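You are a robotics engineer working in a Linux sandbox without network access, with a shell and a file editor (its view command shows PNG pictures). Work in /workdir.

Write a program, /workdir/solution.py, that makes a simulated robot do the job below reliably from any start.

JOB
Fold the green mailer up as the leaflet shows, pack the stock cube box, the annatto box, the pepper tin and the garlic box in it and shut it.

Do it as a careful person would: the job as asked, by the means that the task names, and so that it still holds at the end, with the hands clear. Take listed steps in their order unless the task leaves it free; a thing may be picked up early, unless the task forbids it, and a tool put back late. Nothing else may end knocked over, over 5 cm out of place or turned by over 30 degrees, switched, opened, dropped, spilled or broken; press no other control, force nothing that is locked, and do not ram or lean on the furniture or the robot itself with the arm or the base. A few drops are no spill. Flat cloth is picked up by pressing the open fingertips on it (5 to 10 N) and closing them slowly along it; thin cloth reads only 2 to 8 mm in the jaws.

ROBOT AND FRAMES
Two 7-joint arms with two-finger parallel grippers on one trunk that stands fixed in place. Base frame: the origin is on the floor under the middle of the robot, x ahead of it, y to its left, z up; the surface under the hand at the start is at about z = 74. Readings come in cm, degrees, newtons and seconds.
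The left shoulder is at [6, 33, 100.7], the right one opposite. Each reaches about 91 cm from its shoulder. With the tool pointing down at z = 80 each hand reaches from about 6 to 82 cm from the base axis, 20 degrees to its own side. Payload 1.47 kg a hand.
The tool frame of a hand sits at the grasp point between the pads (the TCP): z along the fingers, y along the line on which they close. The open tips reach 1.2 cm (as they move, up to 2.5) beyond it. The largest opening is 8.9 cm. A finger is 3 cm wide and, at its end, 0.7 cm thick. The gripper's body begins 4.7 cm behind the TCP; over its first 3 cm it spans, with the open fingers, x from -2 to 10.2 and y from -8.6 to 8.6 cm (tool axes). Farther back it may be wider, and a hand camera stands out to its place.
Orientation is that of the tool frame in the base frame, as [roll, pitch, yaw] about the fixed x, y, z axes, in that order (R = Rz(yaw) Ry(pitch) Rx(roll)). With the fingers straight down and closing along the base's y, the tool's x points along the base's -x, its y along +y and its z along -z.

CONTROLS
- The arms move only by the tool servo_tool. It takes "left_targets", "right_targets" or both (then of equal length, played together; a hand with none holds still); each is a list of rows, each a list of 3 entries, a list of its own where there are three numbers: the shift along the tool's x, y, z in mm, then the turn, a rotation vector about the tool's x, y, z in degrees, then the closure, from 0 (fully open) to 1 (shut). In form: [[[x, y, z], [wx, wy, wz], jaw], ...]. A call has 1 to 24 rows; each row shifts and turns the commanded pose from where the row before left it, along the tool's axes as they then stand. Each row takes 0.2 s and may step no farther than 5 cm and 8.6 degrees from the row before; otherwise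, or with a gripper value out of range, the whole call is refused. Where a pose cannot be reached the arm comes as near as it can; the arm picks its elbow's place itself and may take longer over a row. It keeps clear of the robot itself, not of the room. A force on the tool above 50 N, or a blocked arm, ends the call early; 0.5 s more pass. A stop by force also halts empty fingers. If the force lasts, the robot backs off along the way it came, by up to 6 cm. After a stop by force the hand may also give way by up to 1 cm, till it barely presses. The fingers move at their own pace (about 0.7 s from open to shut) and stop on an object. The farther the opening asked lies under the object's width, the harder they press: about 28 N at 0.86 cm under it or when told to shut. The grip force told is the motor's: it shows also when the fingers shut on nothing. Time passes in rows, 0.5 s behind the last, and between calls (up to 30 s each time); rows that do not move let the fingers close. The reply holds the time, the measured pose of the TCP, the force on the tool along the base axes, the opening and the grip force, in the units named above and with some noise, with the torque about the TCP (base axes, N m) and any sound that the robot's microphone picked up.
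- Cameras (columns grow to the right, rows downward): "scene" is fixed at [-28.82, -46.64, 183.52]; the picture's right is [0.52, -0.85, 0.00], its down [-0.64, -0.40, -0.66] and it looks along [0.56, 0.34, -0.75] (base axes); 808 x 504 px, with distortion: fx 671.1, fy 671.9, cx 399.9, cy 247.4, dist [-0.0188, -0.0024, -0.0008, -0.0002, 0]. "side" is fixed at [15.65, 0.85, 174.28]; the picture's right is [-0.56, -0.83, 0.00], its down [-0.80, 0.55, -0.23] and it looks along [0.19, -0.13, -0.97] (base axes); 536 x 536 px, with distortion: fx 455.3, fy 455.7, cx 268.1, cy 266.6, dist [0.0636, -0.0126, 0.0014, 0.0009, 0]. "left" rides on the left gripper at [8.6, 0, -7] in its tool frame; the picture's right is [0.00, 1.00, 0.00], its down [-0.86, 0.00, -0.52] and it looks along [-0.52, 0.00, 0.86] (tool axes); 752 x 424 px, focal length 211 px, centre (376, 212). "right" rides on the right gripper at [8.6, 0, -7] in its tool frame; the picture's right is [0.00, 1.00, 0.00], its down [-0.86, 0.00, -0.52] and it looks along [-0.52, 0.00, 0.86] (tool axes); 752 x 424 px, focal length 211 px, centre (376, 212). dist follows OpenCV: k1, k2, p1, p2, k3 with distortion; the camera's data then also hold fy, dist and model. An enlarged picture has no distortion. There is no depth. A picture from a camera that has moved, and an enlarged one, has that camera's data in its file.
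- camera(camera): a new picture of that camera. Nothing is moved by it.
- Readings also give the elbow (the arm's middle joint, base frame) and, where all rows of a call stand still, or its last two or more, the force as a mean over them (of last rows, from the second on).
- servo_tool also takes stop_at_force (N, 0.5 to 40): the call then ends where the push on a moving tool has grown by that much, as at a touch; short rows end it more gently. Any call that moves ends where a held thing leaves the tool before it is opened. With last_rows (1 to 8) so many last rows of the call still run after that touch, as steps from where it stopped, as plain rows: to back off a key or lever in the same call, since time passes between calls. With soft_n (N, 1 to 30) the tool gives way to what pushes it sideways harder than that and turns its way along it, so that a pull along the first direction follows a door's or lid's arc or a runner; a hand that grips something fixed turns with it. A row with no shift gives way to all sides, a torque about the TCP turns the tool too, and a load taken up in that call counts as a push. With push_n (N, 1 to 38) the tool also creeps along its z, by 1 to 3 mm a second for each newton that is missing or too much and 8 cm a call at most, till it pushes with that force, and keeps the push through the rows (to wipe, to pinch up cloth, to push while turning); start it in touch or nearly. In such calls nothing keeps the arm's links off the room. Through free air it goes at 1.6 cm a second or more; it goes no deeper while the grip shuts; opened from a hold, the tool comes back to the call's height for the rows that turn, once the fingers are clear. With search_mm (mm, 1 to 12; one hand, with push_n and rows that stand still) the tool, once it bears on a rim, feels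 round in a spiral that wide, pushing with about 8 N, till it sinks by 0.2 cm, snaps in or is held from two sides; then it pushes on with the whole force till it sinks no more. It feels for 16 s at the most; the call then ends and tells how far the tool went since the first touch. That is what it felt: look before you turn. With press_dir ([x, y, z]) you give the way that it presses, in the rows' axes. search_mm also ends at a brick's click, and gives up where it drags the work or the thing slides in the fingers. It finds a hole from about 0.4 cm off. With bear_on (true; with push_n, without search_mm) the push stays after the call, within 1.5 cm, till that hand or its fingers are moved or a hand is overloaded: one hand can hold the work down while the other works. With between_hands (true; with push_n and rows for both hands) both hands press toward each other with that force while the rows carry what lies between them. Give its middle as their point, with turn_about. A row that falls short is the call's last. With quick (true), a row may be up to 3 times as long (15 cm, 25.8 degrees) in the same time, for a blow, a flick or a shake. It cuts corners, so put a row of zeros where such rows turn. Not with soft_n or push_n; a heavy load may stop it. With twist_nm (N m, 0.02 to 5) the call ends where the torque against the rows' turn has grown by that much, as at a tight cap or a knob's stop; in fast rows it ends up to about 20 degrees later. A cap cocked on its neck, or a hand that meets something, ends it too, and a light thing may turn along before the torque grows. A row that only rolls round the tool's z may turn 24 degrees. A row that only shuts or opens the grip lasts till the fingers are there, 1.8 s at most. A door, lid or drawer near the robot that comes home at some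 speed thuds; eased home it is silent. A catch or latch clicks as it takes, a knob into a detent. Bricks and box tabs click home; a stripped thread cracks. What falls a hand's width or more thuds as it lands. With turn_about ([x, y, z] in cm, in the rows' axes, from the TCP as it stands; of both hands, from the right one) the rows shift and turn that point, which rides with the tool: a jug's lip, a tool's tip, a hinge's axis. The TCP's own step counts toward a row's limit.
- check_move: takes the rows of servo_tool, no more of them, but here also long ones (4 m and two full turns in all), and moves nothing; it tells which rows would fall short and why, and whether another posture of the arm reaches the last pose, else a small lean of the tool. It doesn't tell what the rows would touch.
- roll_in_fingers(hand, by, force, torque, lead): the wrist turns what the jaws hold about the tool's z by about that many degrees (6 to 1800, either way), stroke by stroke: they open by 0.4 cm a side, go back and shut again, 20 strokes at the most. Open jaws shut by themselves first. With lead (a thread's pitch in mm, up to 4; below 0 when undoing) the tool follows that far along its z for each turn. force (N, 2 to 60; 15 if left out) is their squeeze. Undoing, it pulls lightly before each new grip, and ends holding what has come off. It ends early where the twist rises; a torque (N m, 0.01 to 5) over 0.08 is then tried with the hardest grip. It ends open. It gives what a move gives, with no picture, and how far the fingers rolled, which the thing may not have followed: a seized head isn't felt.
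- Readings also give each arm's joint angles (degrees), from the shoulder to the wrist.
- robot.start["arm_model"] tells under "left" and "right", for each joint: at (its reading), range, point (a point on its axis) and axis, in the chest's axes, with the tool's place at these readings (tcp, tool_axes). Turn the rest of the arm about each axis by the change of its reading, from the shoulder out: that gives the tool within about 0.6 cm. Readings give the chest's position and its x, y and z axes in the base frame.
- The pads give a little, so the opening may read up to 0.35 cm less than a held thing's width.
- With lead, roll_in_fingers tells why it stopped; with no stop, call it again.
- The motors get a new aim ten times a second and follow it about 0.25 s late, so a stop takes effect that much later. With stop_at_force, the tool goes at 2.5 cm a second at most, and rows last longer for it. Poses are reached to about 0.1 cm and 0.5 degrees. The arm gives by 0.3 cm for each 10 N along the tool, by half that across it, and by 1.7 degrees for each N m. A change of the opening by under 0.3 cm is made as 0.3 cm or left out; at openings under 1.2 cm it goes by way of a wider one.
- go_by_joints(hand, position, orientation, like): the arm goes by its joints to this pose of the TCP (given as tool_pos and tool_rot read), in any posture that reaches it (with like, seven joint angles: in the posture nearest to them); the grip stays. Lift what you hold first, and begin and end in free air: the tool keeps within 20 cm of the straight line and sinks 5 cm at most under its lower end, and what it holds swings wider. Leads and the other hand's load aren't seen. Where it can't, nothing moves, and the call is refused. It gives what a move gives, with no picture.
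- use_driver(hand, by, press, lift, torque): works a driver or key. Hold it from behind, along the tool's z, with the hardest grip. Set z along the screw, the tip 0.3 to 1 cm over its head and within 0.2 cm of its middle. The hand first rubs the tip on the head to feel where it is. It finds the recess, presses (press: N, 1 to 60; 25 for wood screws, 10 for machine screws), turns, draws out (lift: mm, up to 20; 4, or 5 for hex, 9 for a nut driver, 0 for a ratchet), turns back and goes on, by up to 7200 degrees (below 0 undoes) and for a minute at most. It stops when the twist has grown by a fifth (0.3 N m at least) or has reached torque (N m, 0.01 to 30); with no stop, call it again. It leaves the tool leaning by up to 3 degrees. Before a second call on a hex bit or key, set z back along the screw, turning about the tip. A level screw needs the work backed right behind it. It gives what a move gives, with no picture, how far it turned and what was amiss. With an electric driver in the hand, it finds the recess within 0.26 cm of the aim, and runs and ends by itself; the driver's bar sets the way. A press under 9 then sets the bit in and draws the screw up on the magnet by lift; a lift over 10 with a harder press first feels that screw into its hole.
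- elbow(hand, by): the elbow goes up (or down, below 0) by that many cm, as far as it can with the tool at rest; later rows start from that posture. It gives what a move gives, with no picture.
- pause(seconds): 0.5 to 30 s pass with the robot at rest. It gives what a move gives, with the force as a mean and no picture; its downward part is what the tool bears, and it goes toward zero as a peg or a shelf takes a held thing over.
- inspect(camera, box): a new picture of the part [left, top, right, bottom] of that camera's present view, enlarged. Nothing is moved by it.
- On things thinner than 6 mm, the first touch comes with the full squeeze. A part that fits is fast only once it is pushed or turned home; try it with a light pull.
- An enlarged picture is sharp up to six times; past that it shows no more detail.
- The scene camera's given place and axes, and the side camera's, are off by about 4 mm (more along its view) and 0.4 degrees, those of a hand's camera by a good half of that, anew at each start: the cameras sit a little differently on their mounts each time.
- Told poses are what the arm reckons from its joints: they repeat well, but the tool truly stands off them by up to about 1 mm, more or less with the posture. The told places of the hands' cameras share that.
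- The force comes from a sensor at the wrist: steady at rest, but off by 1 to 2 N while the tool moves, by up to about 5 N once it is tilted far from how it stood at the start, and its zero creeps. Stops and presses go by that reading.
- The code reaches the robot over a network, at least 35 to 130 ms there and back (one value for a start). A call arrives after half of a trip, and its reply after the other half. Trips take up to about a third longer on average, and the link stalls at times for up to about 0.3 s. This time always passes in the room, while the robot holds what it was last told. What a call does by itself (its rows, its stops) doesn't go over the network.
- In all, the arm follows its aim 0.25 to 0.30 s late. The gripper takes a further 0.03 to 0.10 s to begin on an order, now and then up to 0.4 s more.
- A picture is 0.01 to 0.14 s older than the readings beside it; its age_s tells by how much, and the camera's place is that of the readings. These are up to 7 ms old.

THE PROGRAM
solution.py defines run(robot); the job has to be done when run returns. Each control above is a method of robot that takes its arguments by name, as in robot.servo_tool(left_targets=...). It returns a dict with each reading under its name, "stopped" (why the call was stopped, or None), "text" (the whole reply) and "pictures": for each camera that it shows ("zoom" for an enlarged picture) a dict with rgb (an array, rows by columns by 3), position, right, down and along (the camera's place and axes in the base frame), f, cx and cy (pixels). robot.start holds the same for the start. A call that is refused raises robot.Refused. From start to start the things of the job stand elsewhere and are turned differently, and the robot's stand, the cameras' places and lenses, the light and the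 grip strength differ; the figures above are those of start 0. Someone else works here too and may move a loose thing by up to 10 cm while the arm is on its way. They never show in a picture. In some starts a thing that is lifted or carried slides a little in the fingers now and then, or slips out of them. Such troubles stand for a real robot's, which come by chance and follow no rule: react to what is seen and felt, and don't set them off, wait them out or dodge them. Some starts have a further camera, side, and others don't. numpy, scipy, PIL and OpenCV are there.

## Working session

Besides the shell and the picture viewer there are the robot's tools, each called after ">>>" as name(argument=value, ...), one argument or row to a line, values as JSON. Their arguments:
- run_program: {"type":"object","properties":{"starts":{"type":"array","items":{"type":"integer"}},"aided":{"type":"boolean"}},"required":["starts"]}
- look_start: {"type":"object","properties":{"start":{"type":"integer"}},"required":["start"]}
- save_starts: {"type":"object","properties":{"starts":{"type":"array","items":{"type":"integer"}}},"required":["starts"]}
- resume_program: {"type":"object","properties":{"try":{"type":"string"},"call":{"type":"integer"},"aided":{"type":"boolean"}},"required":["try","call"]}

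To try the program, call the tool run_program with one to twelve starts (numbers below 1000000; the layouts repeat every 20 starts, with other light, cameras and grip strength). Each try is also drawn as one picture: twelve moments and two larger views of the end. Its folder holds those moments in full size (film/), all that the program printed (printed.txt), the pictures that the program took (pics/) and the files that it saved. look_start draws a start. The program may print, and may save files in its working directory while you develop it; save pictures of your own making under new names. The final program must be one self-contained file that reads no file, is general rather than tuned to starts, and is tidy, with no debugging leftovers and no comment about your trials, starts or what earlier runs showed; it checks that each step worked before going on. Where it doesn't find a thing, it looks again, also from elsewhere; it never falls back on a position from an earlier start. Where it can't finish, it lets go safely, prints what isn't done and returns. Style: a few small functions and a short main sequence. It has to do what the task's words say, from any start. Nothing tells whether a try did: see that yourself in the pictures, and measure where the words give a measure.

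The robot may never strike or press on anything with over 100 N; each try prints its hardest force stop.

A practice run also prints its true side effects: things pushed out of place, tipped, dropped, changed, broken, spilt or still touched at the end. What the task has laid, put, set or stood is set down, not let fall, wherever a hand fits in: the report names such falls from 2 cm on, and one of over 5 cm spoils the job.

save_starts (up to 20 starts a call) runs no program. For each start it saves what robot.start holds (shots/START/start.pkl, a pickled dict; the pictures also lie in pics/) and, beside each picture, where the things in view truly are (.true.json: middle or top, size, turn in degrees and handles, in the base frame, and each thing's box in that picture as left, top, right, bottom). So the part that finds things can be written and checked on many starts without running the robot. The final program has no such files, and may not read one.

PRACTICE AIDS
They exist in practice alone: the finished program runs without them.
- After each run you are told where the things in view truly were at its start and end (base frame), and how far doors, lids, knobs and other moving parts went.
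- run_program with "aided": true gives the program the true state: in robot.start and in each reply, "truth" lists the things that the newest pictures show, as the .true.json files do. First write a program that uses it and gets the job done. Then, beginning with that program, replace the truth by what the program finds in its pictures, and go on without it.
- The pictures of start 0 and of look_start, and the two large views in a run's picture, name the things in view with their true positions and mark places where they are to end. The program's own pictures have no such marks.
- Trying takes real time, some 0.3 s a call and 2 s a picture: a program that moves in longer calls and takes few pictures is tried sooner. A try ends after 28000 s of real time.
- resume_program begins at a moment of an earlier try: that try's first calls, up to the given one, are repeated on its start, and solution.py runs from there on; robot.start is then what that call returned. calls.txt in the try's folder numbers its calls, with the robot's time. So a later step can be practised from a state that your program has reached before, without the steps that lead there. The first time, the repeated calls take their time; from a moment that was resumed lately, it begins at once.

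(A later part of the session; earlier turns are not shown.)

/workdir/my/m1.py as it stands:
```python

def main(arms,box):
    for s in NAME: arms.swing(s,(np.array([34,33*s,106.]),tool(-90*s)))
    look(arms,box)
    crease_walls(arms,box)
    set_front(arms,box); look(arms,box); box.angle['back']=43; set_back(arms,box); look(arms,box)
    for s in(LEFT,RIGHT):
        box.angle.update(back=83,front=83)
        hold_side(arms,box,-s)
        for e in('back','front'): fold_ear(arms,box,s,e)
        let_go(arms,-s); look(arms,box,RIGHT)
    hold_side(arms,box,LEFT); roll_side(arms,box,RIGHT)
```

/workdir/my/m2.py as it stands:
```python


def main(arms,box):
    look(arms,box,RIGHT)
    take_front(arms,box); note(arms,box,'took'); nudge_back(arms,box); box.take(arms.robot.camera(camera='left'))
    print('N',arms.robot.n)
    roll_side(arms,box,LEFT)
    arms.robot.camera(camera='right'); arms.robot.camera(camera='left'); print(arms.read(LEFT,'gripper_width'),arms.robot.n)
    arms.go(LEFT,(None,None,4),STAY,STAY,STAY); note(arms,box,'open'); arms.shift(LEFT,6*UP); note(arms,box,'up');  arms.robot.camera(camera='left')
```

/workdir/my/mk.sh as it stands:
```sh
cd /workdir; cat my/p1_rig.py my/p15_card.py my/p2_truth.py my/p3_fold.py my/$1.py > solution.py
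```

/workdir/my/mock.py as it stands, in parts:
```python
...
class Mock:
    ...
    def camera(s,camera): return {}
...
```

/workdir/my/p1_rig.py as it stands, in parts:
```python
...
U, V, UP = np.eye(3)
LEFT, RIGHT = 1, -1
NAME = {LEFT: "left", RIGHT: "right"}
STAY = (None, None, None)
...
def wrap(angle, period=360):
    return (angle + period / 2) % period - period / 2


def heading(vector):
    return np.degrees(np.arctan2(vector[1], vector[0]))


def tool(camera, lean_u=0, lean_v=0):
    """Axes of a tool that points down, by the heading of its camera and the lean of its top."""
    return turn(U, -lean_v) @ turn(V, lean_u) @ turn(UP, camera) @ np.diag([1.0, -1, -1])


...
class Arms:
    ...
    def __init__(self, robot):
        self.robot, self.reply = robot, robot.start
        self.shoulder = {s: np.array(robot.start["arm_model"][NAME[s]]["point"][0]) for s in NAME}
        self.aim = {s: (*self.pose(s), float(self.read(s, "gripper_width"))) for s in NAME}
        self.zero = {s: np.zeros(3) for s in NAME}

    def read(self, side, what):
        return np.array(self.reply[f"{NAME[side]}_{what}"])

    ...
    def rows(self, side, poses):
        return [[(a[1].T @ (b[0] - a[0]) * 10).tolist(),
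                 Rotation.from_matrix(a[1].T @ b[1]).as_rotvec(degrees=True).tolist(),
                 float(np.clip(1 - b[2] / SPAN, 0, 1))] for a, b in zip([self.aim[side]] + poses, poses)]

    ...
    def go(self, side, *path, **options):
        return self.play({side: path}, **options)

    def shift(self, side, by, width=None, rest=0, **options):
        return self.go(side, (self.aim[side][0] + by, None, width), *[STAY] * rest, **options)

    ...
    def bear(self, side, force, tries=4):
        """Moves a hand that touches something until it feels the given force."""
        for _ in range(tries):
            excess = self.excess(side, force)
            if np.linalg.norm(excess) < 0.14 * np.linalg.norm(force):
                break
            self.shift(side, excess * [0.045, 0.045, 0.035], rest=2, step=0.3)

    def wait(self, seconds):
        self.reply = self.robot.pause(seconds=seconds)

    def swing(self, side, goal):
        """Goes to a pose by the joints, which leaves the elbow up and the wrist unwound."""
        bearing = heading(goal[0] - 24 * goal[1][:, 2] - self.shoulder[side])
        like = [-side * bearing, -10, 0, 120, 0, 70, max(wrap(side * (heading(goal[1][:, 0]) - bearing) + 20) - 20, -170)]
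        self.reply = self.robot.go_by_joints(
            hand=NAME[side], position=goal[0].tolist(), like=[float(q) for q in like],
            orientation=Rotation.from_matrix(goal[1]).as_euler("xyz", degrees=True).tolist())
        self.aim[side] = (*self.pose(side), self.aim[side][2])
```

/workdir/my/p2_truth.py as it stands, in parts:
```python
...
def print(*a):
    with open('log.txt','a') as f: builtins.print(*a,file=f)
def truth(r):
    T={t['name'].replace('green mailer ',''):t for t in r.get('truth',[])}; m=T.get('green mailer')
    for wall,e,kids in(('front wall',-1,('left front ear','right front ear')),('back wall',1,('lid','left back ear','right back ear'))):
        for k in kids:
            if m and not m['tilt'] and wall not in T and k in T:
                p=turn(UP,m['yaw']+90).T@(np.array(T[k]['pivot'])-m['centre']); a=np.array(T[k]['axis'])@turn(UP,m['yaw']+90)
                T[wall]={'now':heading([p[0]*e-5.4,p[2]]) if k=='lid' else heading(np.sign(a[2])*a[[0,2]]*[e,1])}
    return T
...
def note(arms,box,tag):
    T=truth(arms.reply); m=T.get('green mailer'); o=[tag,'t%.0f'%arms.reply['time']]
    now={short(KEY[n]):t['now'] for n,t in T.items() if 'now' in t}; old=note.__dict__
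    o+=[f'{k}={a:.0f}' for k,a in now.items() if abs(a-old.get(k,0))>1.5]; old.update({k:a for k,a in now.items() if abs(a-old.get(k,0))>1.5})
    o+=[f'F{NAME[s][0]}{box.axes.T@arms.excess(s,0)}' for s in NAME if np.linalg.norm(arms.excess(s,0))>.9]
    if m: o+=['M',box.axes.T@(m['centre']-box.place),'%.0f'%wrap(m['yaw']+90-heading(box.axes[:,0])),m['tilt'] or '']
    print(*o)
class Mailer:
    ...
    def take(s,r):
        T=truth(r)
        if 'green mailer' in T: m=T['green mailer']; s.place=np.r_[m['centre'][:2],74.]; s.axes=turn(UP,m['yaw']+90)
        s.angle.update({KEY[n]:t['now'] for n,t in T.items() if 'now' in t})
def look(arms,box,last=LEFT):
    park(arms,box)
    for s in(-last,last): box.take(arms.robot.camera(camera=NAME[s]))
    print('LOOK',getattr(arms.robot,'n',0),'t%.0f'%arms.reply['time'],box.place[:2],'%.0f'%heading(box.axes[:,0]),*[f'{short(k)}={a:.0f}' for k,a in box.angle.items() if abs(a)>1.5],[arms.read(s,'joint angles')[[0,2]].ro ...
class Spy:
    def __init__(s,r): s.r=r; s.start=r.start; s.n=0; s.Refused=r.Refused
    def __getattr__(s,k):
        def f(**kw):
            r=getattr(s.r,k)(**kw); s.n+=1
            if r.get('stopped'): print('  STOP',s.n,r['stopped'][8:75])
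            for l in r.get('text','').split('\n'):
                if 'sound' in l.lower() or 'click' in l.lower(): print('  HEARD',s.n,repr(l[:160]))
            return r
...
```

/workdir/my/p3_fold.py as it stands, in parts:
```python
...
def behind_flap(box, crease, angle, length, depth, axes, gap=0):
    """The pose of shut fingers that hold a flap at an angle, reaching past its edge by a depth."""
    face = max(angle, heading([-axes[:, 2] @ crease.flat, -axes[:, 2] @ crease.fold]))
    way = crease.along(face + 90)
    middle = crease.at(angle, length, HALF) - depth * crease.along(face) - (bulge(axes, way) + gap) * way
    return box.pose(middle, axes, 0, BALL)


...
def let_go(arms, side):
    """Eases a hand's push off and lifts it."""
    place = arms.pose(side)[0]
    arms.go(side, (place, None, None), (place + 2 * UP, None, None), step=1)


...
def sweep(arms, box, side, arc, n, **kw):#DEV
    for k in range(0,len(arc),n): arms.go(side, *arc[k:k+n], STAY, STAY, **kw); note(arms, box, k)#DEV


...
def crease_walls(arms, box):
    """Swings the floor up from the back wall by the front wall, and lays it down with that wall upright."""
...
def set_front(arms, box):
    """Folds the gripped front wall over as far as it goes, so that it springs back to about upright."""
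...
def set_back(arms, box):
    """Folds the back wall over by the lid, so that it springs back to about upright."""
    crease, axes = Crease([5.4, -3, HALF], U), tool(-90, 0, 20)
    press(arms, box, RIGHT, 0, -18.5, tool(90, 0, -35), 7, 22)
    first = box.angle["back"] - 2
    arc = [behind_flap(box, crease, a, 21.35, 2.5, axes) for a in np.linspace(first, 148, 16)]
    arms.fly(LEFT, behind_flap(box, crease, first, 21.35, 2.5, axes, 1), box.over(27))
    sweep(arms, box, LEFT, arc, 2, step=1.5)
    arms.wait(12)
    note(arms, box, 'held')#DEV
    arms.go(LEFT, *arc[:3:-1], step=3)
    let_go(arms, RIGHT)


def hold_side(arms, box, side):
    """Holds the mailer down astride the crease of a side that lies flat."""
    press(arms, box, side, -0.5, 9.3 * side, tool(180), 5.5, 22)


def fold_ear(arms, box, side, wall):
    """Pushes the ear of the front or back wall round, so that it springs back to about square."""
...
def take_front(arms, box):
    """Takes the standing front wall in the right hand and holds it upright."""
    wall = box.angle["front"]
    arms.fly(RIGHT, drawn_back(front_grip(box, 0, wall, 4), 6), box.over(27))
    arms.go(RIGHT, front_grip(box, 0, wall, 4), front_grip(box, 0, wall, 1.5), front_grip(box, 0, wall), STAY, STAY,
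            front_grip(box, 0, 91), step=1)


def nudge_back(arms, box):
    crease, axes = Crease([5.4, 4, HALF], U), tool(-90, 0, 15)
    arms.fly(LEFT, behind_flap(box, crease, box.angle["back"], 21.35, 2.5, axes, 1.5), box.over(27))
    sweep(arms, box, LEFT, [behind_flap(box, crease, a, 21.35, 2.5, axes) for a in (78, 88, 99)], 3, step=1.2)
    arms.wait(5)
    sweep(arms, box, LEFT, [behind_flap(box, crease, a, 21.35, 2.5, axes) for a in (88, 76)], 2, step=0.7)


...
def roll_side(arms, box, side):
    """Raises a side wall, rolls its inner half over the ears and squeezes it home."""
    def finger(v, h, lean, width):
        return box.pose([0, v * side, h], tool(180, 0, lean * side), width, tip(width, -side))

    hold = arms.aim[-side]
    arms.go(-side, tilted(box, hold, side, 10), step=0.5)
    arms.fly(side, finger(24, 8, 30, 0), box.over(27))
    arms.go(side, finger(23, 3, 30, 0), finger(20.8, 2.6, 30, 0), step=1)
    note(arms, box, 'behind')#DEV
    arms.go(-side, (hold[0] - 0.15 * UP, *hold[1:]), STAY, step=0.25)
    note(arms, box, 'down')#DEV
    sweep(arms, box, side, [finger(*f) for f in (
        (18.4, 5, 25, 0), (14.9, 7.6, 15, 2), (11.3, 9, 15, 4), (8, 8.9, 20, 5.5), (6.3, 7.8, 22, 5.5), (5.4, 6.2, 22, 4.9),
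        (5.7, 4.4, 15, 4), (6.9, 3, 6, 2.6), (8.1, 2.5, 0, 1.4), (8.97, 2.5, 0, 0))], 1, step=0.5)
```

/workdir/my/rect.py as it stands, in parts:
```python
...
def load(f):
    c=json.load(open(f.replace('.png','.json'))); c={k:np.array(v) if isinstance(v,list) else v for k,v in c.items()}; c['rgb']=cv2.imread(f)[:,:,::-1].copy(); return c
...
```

```bash
cd /workdir
python - <<'E'
import re
s=open('my/p3_fold.py').read()
s=s.replace('''    sweep(arms, box, LEFT, arc, 2, step=1.5)
    arms.wait(12)
    note(arms, box, 'held')#DEV
    arms.go(LEFT, *arc[:3:-1], step=3)
''','''    arc += [behind_flap(box, crease, a, r, 0, axes) for a, r in ((147, 16), (145, 11), (142, 7), (140, 4.8))]
    sweep(arms, box, LEFT, arc[:16], 16, step=1.5)
    sweep(arms, box, LEFT, arc[16:], 1, step=1)
    arms.bear(LEFT, box.axes @ [6, 0, 14])
    note(arms, box, 'borne')#DEV
    arms.wait(12)
    note(arms, box, 'held')#DEV
    arms.go(LEFT, *arc[:3:-1], step=2)
''')
s=s.replace("(5.7, 4.4, 15, 4), (6.9, 3, 6, 2.6), (8.1, 2.5, 0, 1.4), (8.97, 2.5, 0, 0))], 1, step=0.5)","(5.7, 4.4, 15, 4), (6.9, 3, 6, 2.6), (7.6, 2.6, 0, 1.9), (8.1, 2.3, 0, 1.4), (8.5, 2, 0, 0.9), (8.97, 1.5, 0, 0))], 1, step=0.5)")
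open('my/p3_fold.py','w').write(s)
open('my/m1.py','w').write('''

def main(arms,box):
    for s in NAME: arms.swing(s,(np.array([34,33*s,106.]),tool(-90*s)))
    look(arms,box)
    crease_walls(arms,box)
    set_front(arms,box); look(arms,box); set_back(arms,box); look(arms,box)
    hold_side(arms,box,LEFT)
    for e in('back','front'): fold_ear(arms,box,RIGHT,e)
    let_go(arms,LEFT); look(arms,box,RIGHT)
    take_front(arms,box); note(arms,box,'took'); box.angle['front']=90
    for e in('back','front'): fold_ear(arms,box,LEFT,e)
    print('N',arms.robot.n)
    nudge_back(arms,box); box.take(arms.robot.camera(camera='left'))
    print('N',arms.robot.n)
    roll_side(arms,box,LEFT)
    arms.robot.camera(camera='right'); arms.robot.camera(camera='left'); print(arms.read(LEFT,'gripper_width'),arms.robot.n)
    arms.go(LEFT,(None,None,4),STAY,STAY,STAY); note(arms,box,'open'); arms.shift(LEFT,6*UP); note(arms,box,'up');  arms.robot.camera(camera='left')
''')
E
sh my/mk.sh m1; python -c "import solution"
```

```text
(no output)
```

>>> run_program(
  starts=[0],
  aided=true,
)

```text
start 0: the program ran to its end; ended at 211 s after 101 calls; force stops 0; side effects: mailer is still touched; mailer left side is still touched; mailer right back ear is still touched; picture: runs/040_start0/film.png
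truly, at the start (base frame, cm): green mailer middle [34.1, 6.5, 74.1], turned -96.0 degrees; stock cube box middle [48.9, -22.3, 75.8], turned 162.0 degrees; green mailer inside top [34.5, 6.5, 74.3], turned -96.0 degrees; annatto box middle [47.1, -29.1, 75.8], turned 155.0 degrees; pepper tin middle [43.8, -35.3, 75.8], turned 161.0 degrees; garlic box middle [42.0, -42.1, 75.8], turned 157.0 degrees; green mailer right lid wing middle [49.4, -5.4, 74.1], turned to 0.0 degrees (shut 90.0, open 0.0); green mailer right back ear middle [41.0, -5.6, 74.1], turned to 0.0 degrees (shut 90.0, open 0.0); green mailer lid middle [50.4, 4.8, 74.1], turned to -0.0 degrees (shut 90.0, open 0.0); green mailer back wall middle [42.4, 5.7, 74.1], turned to -0.0 degrees (shut 90.0, open 0.0); seasoning board middle [45.2, -32.9, 75.6], turned 159.0 degrees; green mailer tuck flap middle [58.2, 4.0, 74.1], turned to -0.0 degrees (shut 90.0, open 0.0); green mailer right outer wall middle [32.8, -5.6, 74.1], turned to -0.0 degrees (shut 90.0, open 0.0); green mailer right wall top middle [32.5, -8.9, 74.1], turned to 0.0 degrees (shut 90.0, open 0.0); green mailer left lid wing middle [51.6, 15.1, 74.1], turned to 0.0 degrees (shut 90.0, open 0.0); green mailer right inner wall middle [32.2, -12.0, 74.1], turned to 0.0 degrees (shut 90.0, open 0.0)
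truly, at the end (base frame, cm): green mailer middle [34.4, 6.5, 74.1], turned -96.0 degrees; stock cube box middle [48.9, -22.3, 75.8], turned 162.0 degrees; green mailer inside top [34.8, 6.5, 74.3], turned -96.0 degrees; annatto box middle [47.1, -29.1, 75.8], turned 155.0 degrees; pepper tin middle [43.8, -35.3, 75.8], turned 161.0 degrees; garlic box middle [42.0, -42.1, 75.8], turned 157.0 degrees; green mailer right back ear middle [36.6, -3.5, 77.0], turned to 73.2 degrees (shut 90.0, open 0.0); green mailer left outer wall middle [35.6, 18.7, 74.1], turned to -0.0 degrees (shut 90.0, open 0.0); green mailer right outer wall middle [33.1, -5.7, 74.2], turned to 0.0 degrees (shut 90.0, open 0.0); green mailer left front ear middle [29.8, 18.4, 76.9], turned to -1.0 degrees (shut 90.0, open 0.0); green mailer right wall top middle [32.8, -8.9, 74.2], turned to -0.3 degrees (shut 90.0, open 0.0); green mailer left wall top middle [35.9, 21.9, 74.1], turned to 0.2 degrees (shut 90.0, open 0.0); green mailer left back ear middle [41.5, 17.2, 76.9], turned to -11.8 degrees (shut 90.0, open 0.0); green mailer right lid wing middle [39.0, -4.3, 85.3], turned to 0.5 degrees (shut 90.0, open 0.0); green mailer right front ear middle [27.5, -4.2, 76.9], turned to -1.0 degrees (shut 90.0, open 0.0); green mailer right inner wall middle [32.5, -12.1, 74.2], turned to 0.3 degrees (shut 90.0, open 0.0)
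truly, parts that move: green mailer right lid wing turns from 90 (shut) to 0 (open) degrees: 0 at the start, 0 to 0.5 on the way, 0.5 at the end; green mailer right back ear turns from 90 (shut) to 0 (open) degrees: 0 at the start, -25.7 to 73.2 on the way, 73.2 at the end; green mailer lid turns from 90 (shut) to 0 (open) degrees: -0 at the start, -0.1 to 14.7 on the way, 1.5 at the end; green mailer back wall turns from 90 (shut) to 0 (open) degrees: -0 at the start, -0 to 147 on the way, 87.2 at the end; green mailer tuck flap turns from 90 (shut) to 0 (open) degrees: -0 at the start, -0 to 2.1 on the way, 1.3 at the end; green mailer right outer wall turns from 90 (shut) to 0 (open) degrees: -0 at the start, -0 to 0.8 on the way, 0 at the end; green mailer right wall top turns from 90 (shut) to 0 (open) degrees: 0 at the start, -0.4 to 0 on the way, -0.3 at the end; green mailer left lid wing turns from 90 (shut) to 0 (open) degrees: 0 at the start, 0 to 0.4 on the way, 0.4 at the end
```

```bash
cd /workdir; d=$(ls -d runs/*|tail -1); echo $d; cat $d/log.txt
```

```text
runs/040_start0
LOOK 8 t9 [34.1  6.5] -6 front=180 [[15.0, -0.0], [41.0, 1.0]]
down -0.20 t32 Fl[-0.8 -0.9 23.3] Fr[-0.5 -1.1  4.6] M [0.  0.  0.2] 0 
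peel -0 r16.45 ex1.1 t38 Fl[-0.1 -1.  22.8] Fr[-8.7 -0.9  4.9] M [0.  0.  0.2] 0 
peel 2 r16.43 ex-1.2 t39 back=2 Fl[ 0.8 -1.5 22.3] Fr[-6.3 -1.2 -0.1] M [0.1 0.  0.3] 1 2
peel 6 r16.39 ex-0.9 t41 back=6 front=2 Fl[ 0.9 -1.6 22.2] Fr[-6.7 -0.3 -0.3] M [ 0.1 -0.1  0.7] 1 6
peel 15 r16.37 ex-1.0 t43 back=11 front=5 Fl[ 1.1 -1.5 22.4] Fr[-6.7  1.1  0.2] M [ 0.2 -0.1  1.4] 1 13
peel 23 r16.39 ex0.5 t45 back=16 front=7 lid=3 Fl[ 1.2 -1.6 22.7] Fr[-8.1  0.7  1.3] M [ 0.4 -0.1  2.2] 1 19
peel 31 r16.33 ex-1.0 t48 back=26 Fl[ 1.3 -1.7 22.2] Fr[-6.6  0.4  1.7] M [ 0.7 -0.   2.8] 1 27
peel 39 r16.31 ex-1.3 t50 back=35 lid=2 Fl[ 1.3 -1.7 22. ] Fr[-5.9 -0.1  2.6] M [ 1.1 -0.1  3.4] 1 36
peeled t58 back=11 front=0 Fl[ 1.4 -1.6 22.1] M [ 0.2 -0.1  1.2] 1 11
0 t63 back=31 front=2 Fl[ 1.1 -1.6 22.3] Fr[-2.   0.5 -0.1] M [ 0.9 -0.1  3.1] 1 32
5 t68 back=54 front=4 lid=4 Fl[ 0.9 -1.4 23. ] Fr[-1.4 -0.6 -0.3] M [ 2.7 -0.   5.2] 1 59
10 t71 back=85 lid=3 Fl[ 1.1 -1.5 22.6] Fr[-1.3 -0.4 -0.2] M [5.2 0.  5.8] 1 87
0 t82 back=71 front=17 Fl[ 0.9 -1.4 22.5] Fr[ 2.1 -0.1  0. ] M [ 3.7 -0.   5.3] 1 71
4 t85 back=45 front=43 Fl[ 0.8 -1.3 22.6] Fr[ 0.8 -2.2  1.8] M [ 1.7 -0.   4.1] 1 46
0 t93 front=63 Fr[-0.9  0.   2.3] M [ 0.7 -0.   2.6] 0 26
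4 t95 front=89 back=44 Fr[0.  0.  1.1] M [0.3 0.  0.2] 0 1
0 t97 front=96 lid=0 Fr[ 0.  -0.2  1.1] M [0.3 0.  0.2] 0 
2 t99 front=111 Fr[-0.3  0.7  1.1] M [0.3 0.  0.2] 0 
4 t100 front=126 Fr[-0.4  0.7  1. ] M [0.3 0.  0.2] 0 
6 t102 Rfe=-5 front=139 Lfe=-5 Fr[-0.5  1.2  3.3] M [0.3 0.1 0.2] 0 
held t115 Rfe=-7 Lfe=-7 Fr[-0.1  0.9  2.4] M [0.3 0.  0.2] 0 
free t119 Rfe=-1 front=83 Lfe=-1 M [0.3 0.  0.1] 0 
LOOK 60 t124 [34.4  6.5] -6 front=83 back=43 [[15.0, -0.0], [41.0, 1.0]]
0 t146 tuck=2 Rbe=-3 lid=15 back=137 Fl[0.9 0.5 0.9] Fr[-1.2  0.4 22.7] M [0.  0.  0.2] 0 
0 t148 lid=13 Rbe=-5 Fl[ 0.3 -1.   1.6] Fr[-1.3  0.6 22.8] M [0.  0.  0.2] 0 
1 t150 lid=10 Rbe=-7 back=139 Fl[ 1.7 -0.6  1.6] Fr[-1.2  0.3 22.8] M [0.  0.  0.2] 0 
2 t152 lid=5 Fl[ 1.1 -0.4  3.1] Fr[-1.2  0.5 22.9] M [0.  0.  0.1] 0 
3 t154 lid=2 Fl[ 0.6 -0.   3.2] Fr[-1.1  0.4 22.8] M [0.  0.  0.1] 0 
borne t159 back=144 Rbe=-17 Fl[ 2.7  1.  11.2] Fr[-1.1  0.3 22.7] M [0.  0.  0.1] 0 
held t172 back=147 Rbe=-26 Fl[2.6 0.5 8.2] Fr[-1.4  0.6 22.8] M [0.  0.  0.1] 0 
  STOP 82 in row 4 (right hand): the held thing left the tool; the commanded 
LOOK 89 t188 [34.4  6.5] -6 front=83 back=88 Lbe=-12 Rbe=-12 [[15.0, -0.0], [41.0, 1.0]]
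0 t210 Rbe=73 Lbe=-12 back=89 Fl[-1.1  1.3 21.6] Fr[ 0.5 -0.8 -0.2] M [0.  0.  0.1] 0 
  SHORT an: row 1 (row 1: joint 1 at its end (1 is at the shoulder); short by 0.9 cm and 3.0 degrees) [ 176.   -6. -128.  161.   24.  -10. -150.]
Traceback (most recent call last):
<run_path>.Failed: the right hand cannot reach
 [array([  49.,    1.,  -18.,  157.,    1.,   21., -156.]), array([ 176.,   -6., -128.,  161.,   24.,  -10., -150.])]
fail t211 Fl[-1.3  1.2 21.3] Fr[-0.1 -1.2  0.2] M [0.  0.  0.1] 0 
```

```bash
cd /workdir; cat my/kin.py | head -70; python - <<'E'
import pickle,numpy as np
s=pickle.load(open('shots/0/start.pkl','rb'))
m=s['arm_model']['right']
for k in m: print(k,np.round(m[k],2).tolist())
E
grep -rl "check_move" runs/*/calls.txt | head; sed -n 89,101p runs/040_start0/calls.txt
```

```text
import numpy as np, pickle
from scipy.spatial.transform import Rotation as Rot
D=pickle.load(open('/workdir/shots/3/start.pkl','rb'))['arm_model']
def rodr(a,t):
    K=np.array([[0,-a[2],a[1]],[a[2],0,-a[0]],[-a[1],a[0],0]]); return np.eye(3)+np.sin(t)*K+(1-np.cos(t))*K@K
class Arm:
    def __init__(s,h):
        m=D[h]; s.h=h; s.at=np.array(m['at']); s.rng=np.array(m['range']); s.P=np.array(m['point'])+[0,0,100.7]; s.A=np.array(m['axis']); s.A/=np.linalg.norm(s.A,axis=1)[:,None]
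        s.tcp=np.array(m['tcp'])+[0,0,100.7]; s.R=Rot.from_matrix(np.array(m['tool_axes']).T).as_matrix(); s.q=s.at.copy()
    def fk(s,q):
        R=np.eye(3); t=np.zeros(3); P=[];A=[]
        for p,a,d in zip(s.P,s.A,np.radians(q-s.at)):
            P.append(R@p+t); A.append(R@a); Q=rodr(a,d); t=t+R@(p-Q@p); R=R@Q
        return R@s.tcp+t,R@s.R,np.array(P),np.array(A)
    def ik(s,p,R,it=8):
        q=s.q.copy()
        for i in range(it):
            x,Q,P,A=s.fk(q); E=R@Q.T; w=np.array([E[2,1]-E[1,2],E[0,2]-E[2,0],E[1,0]-E[0,1]])/2
            e=np.r_[(p-x)/30,w]; J=np.r_[np.cross(A,x-P).T/30,A.T]
            g=np.zeros(7); g[2]=-q[2]*.05
            g+=(np.maximum(s.rng[:,0]+25-q,0)-np.maximum(q-s.rng[:,1]+25,0))*.8
            for rep in range(2):
                Ji=J.T@np.linalg.inv(J@J.T+1e-4*np.eye(6)); n=(np.eye(7)-Ji@J)@g
                d=np.degrees(Ji@e)+(n*min(1,4/max(abs(n).max(),1e-6)) if i<it-3 and not rep else 0)
                sat=(q+d>s.rng[:,1])|(q+d<s.rng[:,0])
                if not sat.any(): break
                J[:,sat]=0
            q=np.clip(q+d*min(1,20/max(abs(d).max(),1e-6)),s.rng[:,0],s.rng[:,1])
        s.q=q; x,Q,s.pts,s.ax=s.fk(q)
        return np.linalg.norm(p-x)+np.linalg.norm(Rot.from_matrix(R@Q.T).as_rotvec())*20
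    def seed(s,p,R):
        g=1 if s.h=='left' else -1; w=p-24*R[:,2]-s.P[0]; a=np.degrees(np.arctan2(w[1],w[0])); c=np.degrees(np.arctan2(R[1,0],R[0,0]))
        s.q=np.array([-g*a,-10,0,110,0,70,np.clip(g*((c-a+180)%360-180),-170,170)]); return s.ik(p,R,25)
    def spheres(s):
        P=s.pts; out=[]
        def cap(a,b,r): out.extend([np.r_[a+(b-a)*t,r] for t in np.linspace(0,1,int(np.linalg.norm(b-a)/3)+2)])
        cap(P[0]-[0,0,26],P[0],6.5); cap(P[0],P[2],5.5); n=len(out); cap(P[3],P[4],5); cap(P[4]-3*s.ax[5],P[4]+3*s.ax[5],4.5); cap(P[4],P[6]+9*s.ax[6],4.5); cap(P[6]+9*s.ax[6],P[6],4.5)
        return np.array(out),n
def box(x,y,z,d=.9):
    g=[np.linspace(a,b,int(abs(b-a)/d)+2) for a,b in(x,y,z)]; G=np.stack(np.meshgrid(*g,indexing='ij'),-1)
    m=np.ones(G.shape[:3],bool); m[1:-1,1:-1,1:-1]=0; return G[m]
BODY=np.r_[box((-2.4,2.4),(-5.15,5.15),(-9,-4.7)),box((-3.5,3.5),(-4.6,4.6),(-15,-9)),box((-5.7,-3.4),(-2,2),(-12,-8.2)),box((7.5,10.8),(-1.2,1.2),(-10,-6.6)),[[3.5+4*t,y,-14+5*t] for t in np.linspace(0,1,7) for y in(-1,1)]]
def gripper(j):
    "fingers, rest"
    w=4.44*(1-j); r=np.interp(j,[0,.1,.2,.35,.5,.7,.85,1],[1.22,1.57,1.85,2.16,2.38,2.53,2.54,2.47])
    ky,kz=np.interp(j,[0,.5,1],[8.7,7.2,5.15]),np.interp(j,[0,.5,1],[-7,-5,-3.7])
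    f=np.r_[box((-1.55,1.55),(w,w+.68),(r-4.07,r),.5),box((-.8,.8),(w+.68,w+1.3),(r-4.07,r-.92),.5)]
    k=np.array([[x,y,z] for (a,b,xx) in(((w+1.6,r-4.57),(w+3.2,r-5.77),1.5),((w+3.2,r-5.77),(ky,kz),.6)) for t in np.linspace(0,1,4) for y,z in[np.array(a)*(1-t)+np.array(b)*t] for x in(-xx,xx)])
    return np.r_[f,f*[1,-1,1]],np.r_[k,k*[1,-1,1],BODY]
def clearance(arms,poses):
    from scipy.spatial import cKDTree
    from scipy.spatial.distance import cdist
    G={h:np.concatenate(gripper(j))@R.T+p for h,(p,R,j) in poses.items()}; S={h:arms[h].spheres() for h in arms}; o={}
    o['hands']=cKDTree(G['left']).query(G['right'][::2])[0].min()
    a,b=S['left'][0],S['right'][0]; o['arms']=(cdist(a[:,:3],b[:,:3])-a[:,3:]-b[:,3]).min()
    for h,k in(('left','right'),('right','left')):
        o[h[0]+'hand-arm']=(cdist(S[k][0][:,:3],G[h])-S[k][0][:,3:]).min(); own=S[h][0][:S[h][1]]
        o[h[0]+'hand-own']=(cdist(own[:,:3],G[h])-own[:,3:]).min()
    return o
at [68.85, -46.83, -48.97, 125.78, -33.53, 89.31, -148.93]
range [[-175.0, 175.0], [-116.0, 118.0], [-175.0, 175.0], [-3.0, 181.0], [-175.0, 175.0], [-95.0, 178.0], [-175.0, 175.0]]
point [[6.0, -33.0, 0.0], [6.0, -33.0, 0.0], [-1.71, -52.93, 20.05], [2.83, -52.16, 22.56], [34.42, -38.08, 28.63], [34.42, -38.08, 28.63], [40.95, -34.17, 18.93]]
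axis [[0.0, 0.0, 1.0], [-0.93, 0.36, 0.0], [-0.26, -0.68, 0.68], [-0.43, 0.72, 0.55], [0.86, 0.52, -0.01], [-0.52, 0.86, -0.0], [0.0, -0.0, -1.0]]
89 188.2 s camera
90 189.0 s servo_tool
91 191.5 s go_by_joints
92 194.4 s servo_tool
93 196.4 s servo_tool
94 197.6 s servo_tool
95 198.5 s servo_tool
96 202.1 s go_by_joints
97 204.7 s servo_tool
98 206.5 s servo_tool
99 209.6 s servo_tool
100 210.4 s servo_tool
101 211.3 s servo_toolTraceback (most recent call last):
  File "<stdin>", line 4, in <module>
    return _wrapfunc(a, 'round', decimals=decimals, out=out)
    return _wrapit(obj, method, *args, **kwds)
    result = getattr(arr, method)(*args, **kwds)
numpy._core._exceptions._UFuncOutputCastingError: Cannot cast ufunc 'multiply' output from dtype('float64') to dtype('bool') with casting rule 'same_kind'
```

```bash
cd /workdir
python - <<'E'
s=open('my/p1_rig.py').read()
s=s.replace('''    def swing(self, side, goal):''','''    def swing(self, side, goal, out=0):''')
s=s.replace('''        like = [-side * bearing, -10, 0, 120, 0, 70, max(''','''        like = [-side * bearing - out, 10 if out else -10, out, 120, 0, 70, max(''')
open('my/p1_rig.py','w').write(s)
open('my/m2.py','w').write('''

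def main(arms,box):
    box.take(arms.robot.camera(camera='right')); box.angle.update(front=83,back=88)
    class Stop(Exception): pass
    rec=[]
    class Fake:
        def fly(s,side,g,h): rec.append((np.maximum(g[0],[-99,-99,h]),g[1],0)); rec.append(g)
        def go(s,side,*p,**k): rec.extend(x for x in p if x[0] is not None)
        def wait(s,t): pass
    global note
    keep=note; note=lambda *a:0
    for e in('back','front'):
        rec.clear(); fold_ear(Fake(),box,RIGHT,e)
        for out in(0,1,60,120,0):
            arms.swing(RIGHT,rec[0],out)
            r=arms.robot.check_move(right_targets=arms.rows(RIGHT,rec[1:]))
            print(e,out,arms.read(RIGHT,'joint angles').round(),r['text'][:260])
    print(list(r))
''')
E
sh my/mk.sh m2; python -c "import solution"
```

```text
(no output)
```

>>> resume_program(
  try="040_start0",
  call=95,
  aided=true,
)

```text
start 0: the program ran to its end; ended at 226 s after 21 calls; force stops 0; side effects: mailer is still touched; mailer left side is still touched; picture: runs/041_start0/film.png
truly, at the start (base frame, cm): green mailer middle [34.1, 6.5, 74.1], turned -96.0 degrees; stock cube box middle [48.9, -22.3, 75.8], turned 162.0 degrees; green mailer inside top [34.5, 6.5, 74.3], turned -96.0 degrees; annatto box middle [47.1, -29.1, 75.8], turned 155.0 degrees; pepper tin middle [43.8, -35.3, 75.8], turned 161.0 degrees; garlic box middle [42.0, -42.1, 75.8], turned 157.0 degrees; green mailer right lid wing middle [49.4, -5.4, 74.1], turned to 0.0 degrees (shut 90.0, open 0.0); green mailer right back ear middle [41.0, -5.6, 74.1], turned to 0.0 degrees (shut 90.0, open 0.0); green mailer lid middle [50.4, 4.8, 74.1], turned to -0.0 degrees (shut 90.0, open 0.0); green mailer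 back wall middle [42.4, 5.7, 74.1], turned to -0.0 degrees (shut 90.0, open 0.0); seasoning board middle [45.2, -32.9, 75.6], turned 159.0 degrees; green mailer tuck flap middle [58.2, 4.0, 74.1], turned to -0.0 degrees (shut 90.0, open 0.0); green mailer right outer wall middle [32.8, -5.6, 74.1], turned to -0.0 degrees (shut 90.0, open 0.0); green mailer right wall top middle [32.5, -8.9, 74.1], turned to 0.0 degrees (shut 90.0, open 0.0); green mailer left lid wing middle [51.6, 15.1, 74.1], turned to 0.0 degrees (shut 90.0, open 0.0); green mailer right inner wall middle [32.2, -12.0, 74.1], turned to 0.0 degrees (shut 90.0, open 0.0)
truly, at the end (base frame, cm): green mailer middle [34.4, 6.5, 74.1], turned -96.0 degrees; stock cube box middle [48.9, -22.3, 75.8], turned 162.0 degrees; green mailer inside top [34.8, 6.4, 74.3], turned -96.0 degrees; annatto box middle [47.1, -29.1, 75.8], turned 155.0 degrees; pepper tin middle [43.8, -35.3, 75.8], turned 161.0 degrees; garlic box middle [42.0, -42.1, 75.8], turned 157.0 degrees; green mailer left outer wall middle [35.6, 18.7, 74.1], turned to -0.0 degrees (shut 90.0, open 0.0); green mailer left front ear middle [29.8, 18.4, 76.9], turned to -1.0 degrees (shut 90.0, open 0.0); green mailer left wall top middle [35.9, 21.9, 74.1], turned to 0.2 degrees (shut 90.0, open 0.0); green mailer left back ear middle [41.5, 17.1, 76.9], turned to -11.8 degrees (shut 90.0, open 0.0); green mailer left inner wall middle [36.2, 25.1, 74.2], turned to -0.0 degrees (shut 90.0, open 0.0); green mailer front wall middle [28.7, 7.1, 77.0], turned to 83.1 degrees (shut 90.0, open 0.0); green mailer left lid wing middle [41.2, 16.2, 85.2], turned to 0.4 degrees (shut 90.0, open 0.0); green mailer back wall middle [39.9, 5.9,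 77.1], turned to 87.1 degrees (shut 90.0, open 0.0); green mailer lid middle [40.2, 5.9, 85.2], turned to 1.4 degrees (shut 90.0, open 0.0); green mailer tuck flap middle [40.3, 5.9, 93.0], turned to 1.3 degrees (shut 90.0, open 0.0)
truly, parts that move: green mailer right lid wing turns from 90 (shut) to 0 (open) degrees: 0 at the start, 0 to 0.5 on the way, 0.5 at the end; green mailer right back ear turns from 90 (shut) to 0 (open) degrees: 0 at the start, -25.7 to 0.2 on the way, -11.8 at the end; green mailer lid turns from 90 (shut) to 0 (open) degrees: -0 at the start, -0.1 to 14.7 on the way, 1.4 at the end; green mailer back wall turns from 90 (shut) to 0 (open) degrees: -0 at the start, -0 to 147 on the way, 87.1 at the end; green mailer tuck flap turns from 90 (shut) to 0 (open) degrees: -0 at the start, -0 to 2.1 on the way, 1.3 at the end; green mailer right outer wall turns from 90 (shut) to 0 (open) degrees: -0 at the start, -0 to 0.8 on the way, 0 at the end; green mailer right wall top turns from 90 (shut) to 0 (open) degrees: 0 at the start, -0.4 to 0 on the way, -0.3 at the end; green mailer left lid wing turns from 90 (shut) to 0 (open) degrees: 0 at the start, 0 to 0.4 on the way, 0.4 at the end
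```

```bash
cd /workdir; d=$(ls -d runs/*|tail -1); echo $d; cat $d/log.txt
```

```text
runs/041_start0
back 0 [  58.  -46.  -42.  154.   14.   37. -163.] every row is in reach
back 1 [  58.  -46.  -42.  154.   14.   37. -163.] every row is in reach
back 60 [-115.   51.  131.  154.    2.   36. -154.] every row is in reach
back 120 [-113.   53.  128.  154.   -4.   36. -150.] every row is in reach
back 0 [  57.  -45.  -41.  154.   15.   37. -164.] every row is in reach
front 0 [  50.  -42.   -0.  148.    6.   66. -127.] every row is in reach
front 1 [  50.  -42.   -1.  148.    6.   67. -127.] every row is in reach
front 60 [  36.  -43.   10.  147.   14.   68. -135.] every row is in reach
front 120 [-75.  59. 140. 146. -33.  77. -90.] every row is in reach
front 0 [  50.  -42.   -1.  148.    6.   66. -127.] every row is in reach
['stopped', 'text', 'every row is in reach', 'truth', 'pictures']
```

```bash
cd /workdir
python - <<'E'
s=open('my/p1_rig.py').read()
i=s.index('    def swing'); j=s.index('        self.reply = self.robot.go_by_joints')
s=s[:i]+'''    def swing(self, side, goal):
        """Goes to a pose by the joints, with the elbow a little out, away from the arm's singular postures."""
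        wrist = goal[0] - 24 * goal[1][:, 2] - self.shoulder[side]
        lean = [1.7 * np.hypot(*wrist[:2]) - 0.9 * wrist[2] - 60, 22]
        roll = wrap(side * (heading(goal[1][:, 0]) - heading(wrist)) + 50) - 35
        like = [max(-side * heading(wrist) - heading(lean), -150), np.hypot(*lean), heading(lean), 135, 0, 50, max(roll, -160)]
'''+s[j:]
s=s.replace('''        self.shoulder = {s: np.array(robot.start["arm_model"][NAME[s]]["point"][0]) for s in NAME}''','''        chest = np.array(robot.start["chest position"])
        self.shoulder = {s: chest + robot.start["arm_model"][NAME[s]]["point"][0] for s in NAME}''')
open('my/p1_rig.py','w').write(s)
s=open('my/p2_truth.py').read()
s=s.replace('''            if r.get('stopped'):''','''            if 'time' in r:
                with open('joints.txt','a') as g: builtins.print(s.n,k[0],*[np.round(r[f'{h}_joint angles']).astype(int) for h in('left','right')],file=g)
            if r.get('stopped'):''')
s=s.replace(''',[arms.read(s,'joint angles')[[0,2]].round().tolist() for s in NAME])
class''',''')
class''')
s=s.replace("if m and not m['tilt'] and wall not in T and k in T:","if m and not m['tilt'] and wall not in T and k in T and T[k]['pivot'][2]>75:")
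open('my/p2_truth.py','w').write(s)
E
sh my/mk.sh m1; python -c "import solution"
```

```text
(no output)
```

>>> run_program(
  starts=[0],
  aided=true,
)

```text
start 0: the program ran to its end; ended at 290 s after 128 calls; force stops 0; side effects: mailer front is still touched; picture: runs/042_start0/film.png
truly, at the start (base frame, cm): green mailer middle [34.1, 6.5, 74.1], turned -96.0 degrees; stock cube box middle [48.9, -22.3, 75.8], turned 162.0 degrees; green mailer inside top [34.5, 6.5, 74.3], turned -96.0 degrees; annatto box middle [47.1, -29.1, 75.8], turned 155.0 degrees; pepper tin middle [43.8, -35.3, 75.8], turned 161.0 degrees; garlic box middle [42.0, -42.1, 75.8], turned 157.0 degrees; green mailer right lid wing middle [49.4, -5.4, 74.1], turned to 0.0 degrees (shut 90.0, open 0.0); green mailer right back ear middle [41.0, -5.6, 74.1], turned to 0.0 degrees (shut 90.0, open 0.0); green mailer lid middle [50.4, 4.8, 74.1], turned to -0.0 degrees (shut 90.0, open 0.0); green mailer back wall middle [42.4, 5.7, 74.1], turned to -0.0 degrees (shut 90.0, open 0.0); seasoning board middle [45.2, -32.9, 75.6], turned 159.0 degrees; green mailer tuck flap middle [58.2, 4.0, 74.1], turned to -0.0 degrees (shut 90.0, open 0.0); green mailer right outer wall middle [32.8, -5.6, 74.1], turned to -0.0 degrees (shut 90.0, open 0.0); green mailer right wall top middle [32.5, -8.9, 74.1], turned to 0.0 degrees (shut 90.0, open 0.0); green mailer left lid wing middle [51.6, 15.1, 74.1], turned to 0.0 degrees (shut 90.0, open 0.0); green mailer right inner wall middle [32.2, -12.0, 74.1], turned to 0.0 degrees (shut 90.0, open 0.0)
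truly, at the end (base frame, cm): green mailer middle [32.4, 8.0, 74.2], turned -90.0 degrees; stock cube box middle [48.9, -22.3, 75.8], turned 162.0 degrees; green mailer inside top [32.8, 8.0, 74.3], turned -90.0 degrees; annatto box middle [47.1, -29.1, 75.8], turned 155.0 degrees; pepper tin middle [43.8, -35.3, 75.8], turned 161.0 degrees; garlic box middle [42.0, -42.1, 75.8], turned 157.0 degrees; green mailer right front ear middle [29.5, -0.8, 76.9], turned to 95.4 degrees (shut 90.0, open 0.0); green mailer left back ear middle [36.6, 16.8, 77.6], turned to 93.6 degrees (shut 90.0, open 0.0); green mailer front wall middle [27.1, 8.0, 77.0], turned to 90.8 degrees (shut 90.0, open 0.0); green mailer left outer wall middle [32.4, 20.2, 74.2], turned to 0.0 degrees (shut 90.0, open 0.0); green mailer left wall top middle [32.4, 23.5, 74.2], turned to 0.3 degrees (shut 90.0, open 0.0); green mailer left lid wing middle [41.5, 18.3, 84.6], turned to 0.3 degrees (shut 90.0, open 0.0); green mailer left front ear middle [27.0, 19.3, 76.9], turned to -0.9 degrees (shut 90.0, open 0.0); green mailer left inner wall middle [32.4, 26.6, 74.2], turned to -0.0 degrees (shut 90.0, open 0.0); green mailer right outer wall middle [32.5, -4.3, 74.2], turned to 0.5 degrees (shut 90.0, open 0.0); green mailer right back ear middle [36.6, -1.1, 77.6], turned to 88.8 degrees (shut 90.0, open 0.0)
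truly, parts that move: green mailer right lid wing turns from 90 (shut) to 0 (open) degrees: 0 at the start, -1.2 to 0.5 on the way, -1.2 at the end; green mailer right back ear turns from 90 (shut) to 0 (open) degrees: 0 at the start, -22.8 to 153.7 on the way, 88.8 at the end; green mailer lid turns from 90 (shut) to 0 (open) degrees: -0 at the start, -0.1 to 15.5 on the way, 2.4 at the end; green mailer back wall turns from 90 (shut) to 0 (open) degrees: -0 at the start, -0 to 146 on the way, 68.9 at the end; green mailer tuck flap turns from 90 (shut) to 0 (open) degrees: -0 at the start, -0 to 1.9 on the way, 1.3 at the end; green mailer right outer wall turns from 90 (shut) to 0 (open) degrees: -0 at the start, -0.1 to 0.6 on the way, 0.5 at the end; green mailer right wall top turns from 90 (shut) to 0 (open) degrees: 0 at the start, -0.4 to 0 on the way, -0.3 at the end; green mailer left lid wing turns from 90 (shut) to 0 (open) degrees: 0 at the start, 0 to 0.4 on the way, 0.3 at the end
```

```bash
cd /workdir; d=$(ls -d runs/*|tail -1); echo $d; tail -n +25 $d/log.txt
```

```text
runs/042_start0
0 t154 tuck=2 Rbe=-3 lid=16 back=137 Fl[0.8 0.2 1. ] Fr[ 1.   0.9 22.6] M [-0.1 -0.   0.2] 1 
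0 t155 Rbe=-5 Fl[ 0.2 -0.3  1.2] Fr[ 0.9  1.  22.5] M [-0.1 -0.   0.1] 1 
1 t158 lid=12 Rbe=-7 back=139 Fl[ 0.1 -0.2  2.2] Fr[ 1.1  0.8 22.3] M [-0.1 -0.   0.1] 1 
2 t160 lid=6 Fl[ 0.  -0.4  3.9] Fr[ 1.1  0.7 22.5] M [-0.1 -0.   0.1] 1 
3 t161 lid=3 Fl[ 0.5 -0.2  3.4] Fr[ 1.   0.7 22.4] M [-0.1 -0.   0.1] 1 
borne t167 back=144 Rbe=-15 Fl[ 2.9  0.5 10.4] Fr[ 1.1  1.  22.4] M [-0.1 -0.   0.1] 1 
held t179 back=146 Rbe=-23 Lbe=-23 Fl[ 2.9 -0.1  8.3] Fr[ 0.9  0.8 22.4] M [-0.1 -0.   0.1] 1 
  STOP 80 in row 4 (right hand): the held thing left the tool; the commanded 
LOOK 87 t198 [32.2  7.8] -1 front=83 back=86 lid=3 Lbe=-10 Rbe=-10
0 t219 Rbe=77 Lbe=-10 back=89 Fl[-0.4  1.  20.3] Fr[-0.1 -1.7 -1. ] M [0.  0.  0.2] 0 
8 t223 Rbe=154 back=78 Fl[-1.2  2.9 21.7] M [0.3 0.2 0.1] 1 
0 t240 Rfe=71 Rbe=89 front=88 back=76 Fl[-0.6  2.8 21.1] Fr[-0.8 -0.8  0. ] M [0.3 0.2 0.1] 1 
8 t243 Rfe=166 front=75 Fl[-0.7  2.7 21.1] M [0.3 0.2 0.1] 1 
  STOP 108 in row 4 (left hand): the held thing left the tool; the commanded p
LOOK 115 t259 [32.5  8. ] 0 front=75 back=76 lid=3 Lbe=-10 Rfe=96 Rbe=89
took t269 Rfe=95 front=91 Fr[ 0.1 -0.8  4.4] M [-0.1  0.   0.2] 0 
0 t281 Lbe=73 back=86 Fl[0.3 1.  0.6] Fr[-0.8 -0.8  3.7] M [-0.2 -0.1  0.2] 0 
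8 t284 Lbe=164 back=71 Fl[-0.6  0.   0.9] Fr[1.8 0.4 3.1] M [ 0.  -0.1  0.2] 0 
  SHORT n: row 6 (row 6: the arm would meet the robot's body; short by 2.6 cm and 0.0 degrees) [-103.   45.   96.  168.  -81.   26. -110.]
Traceback (most recent call last):
<run_path>.Failed: the left hand cannot reach
 [array([-103.,   45.,   97.,  168.,  -80.,   26., -110.]), array([-117.,  -21.,  149.,  149.,  -77.,  -40.,   28.])]
fail t290 Lbe=94 Fr[0.7 0.  3.1] M [-0.1  0.   0.1] 0 
```

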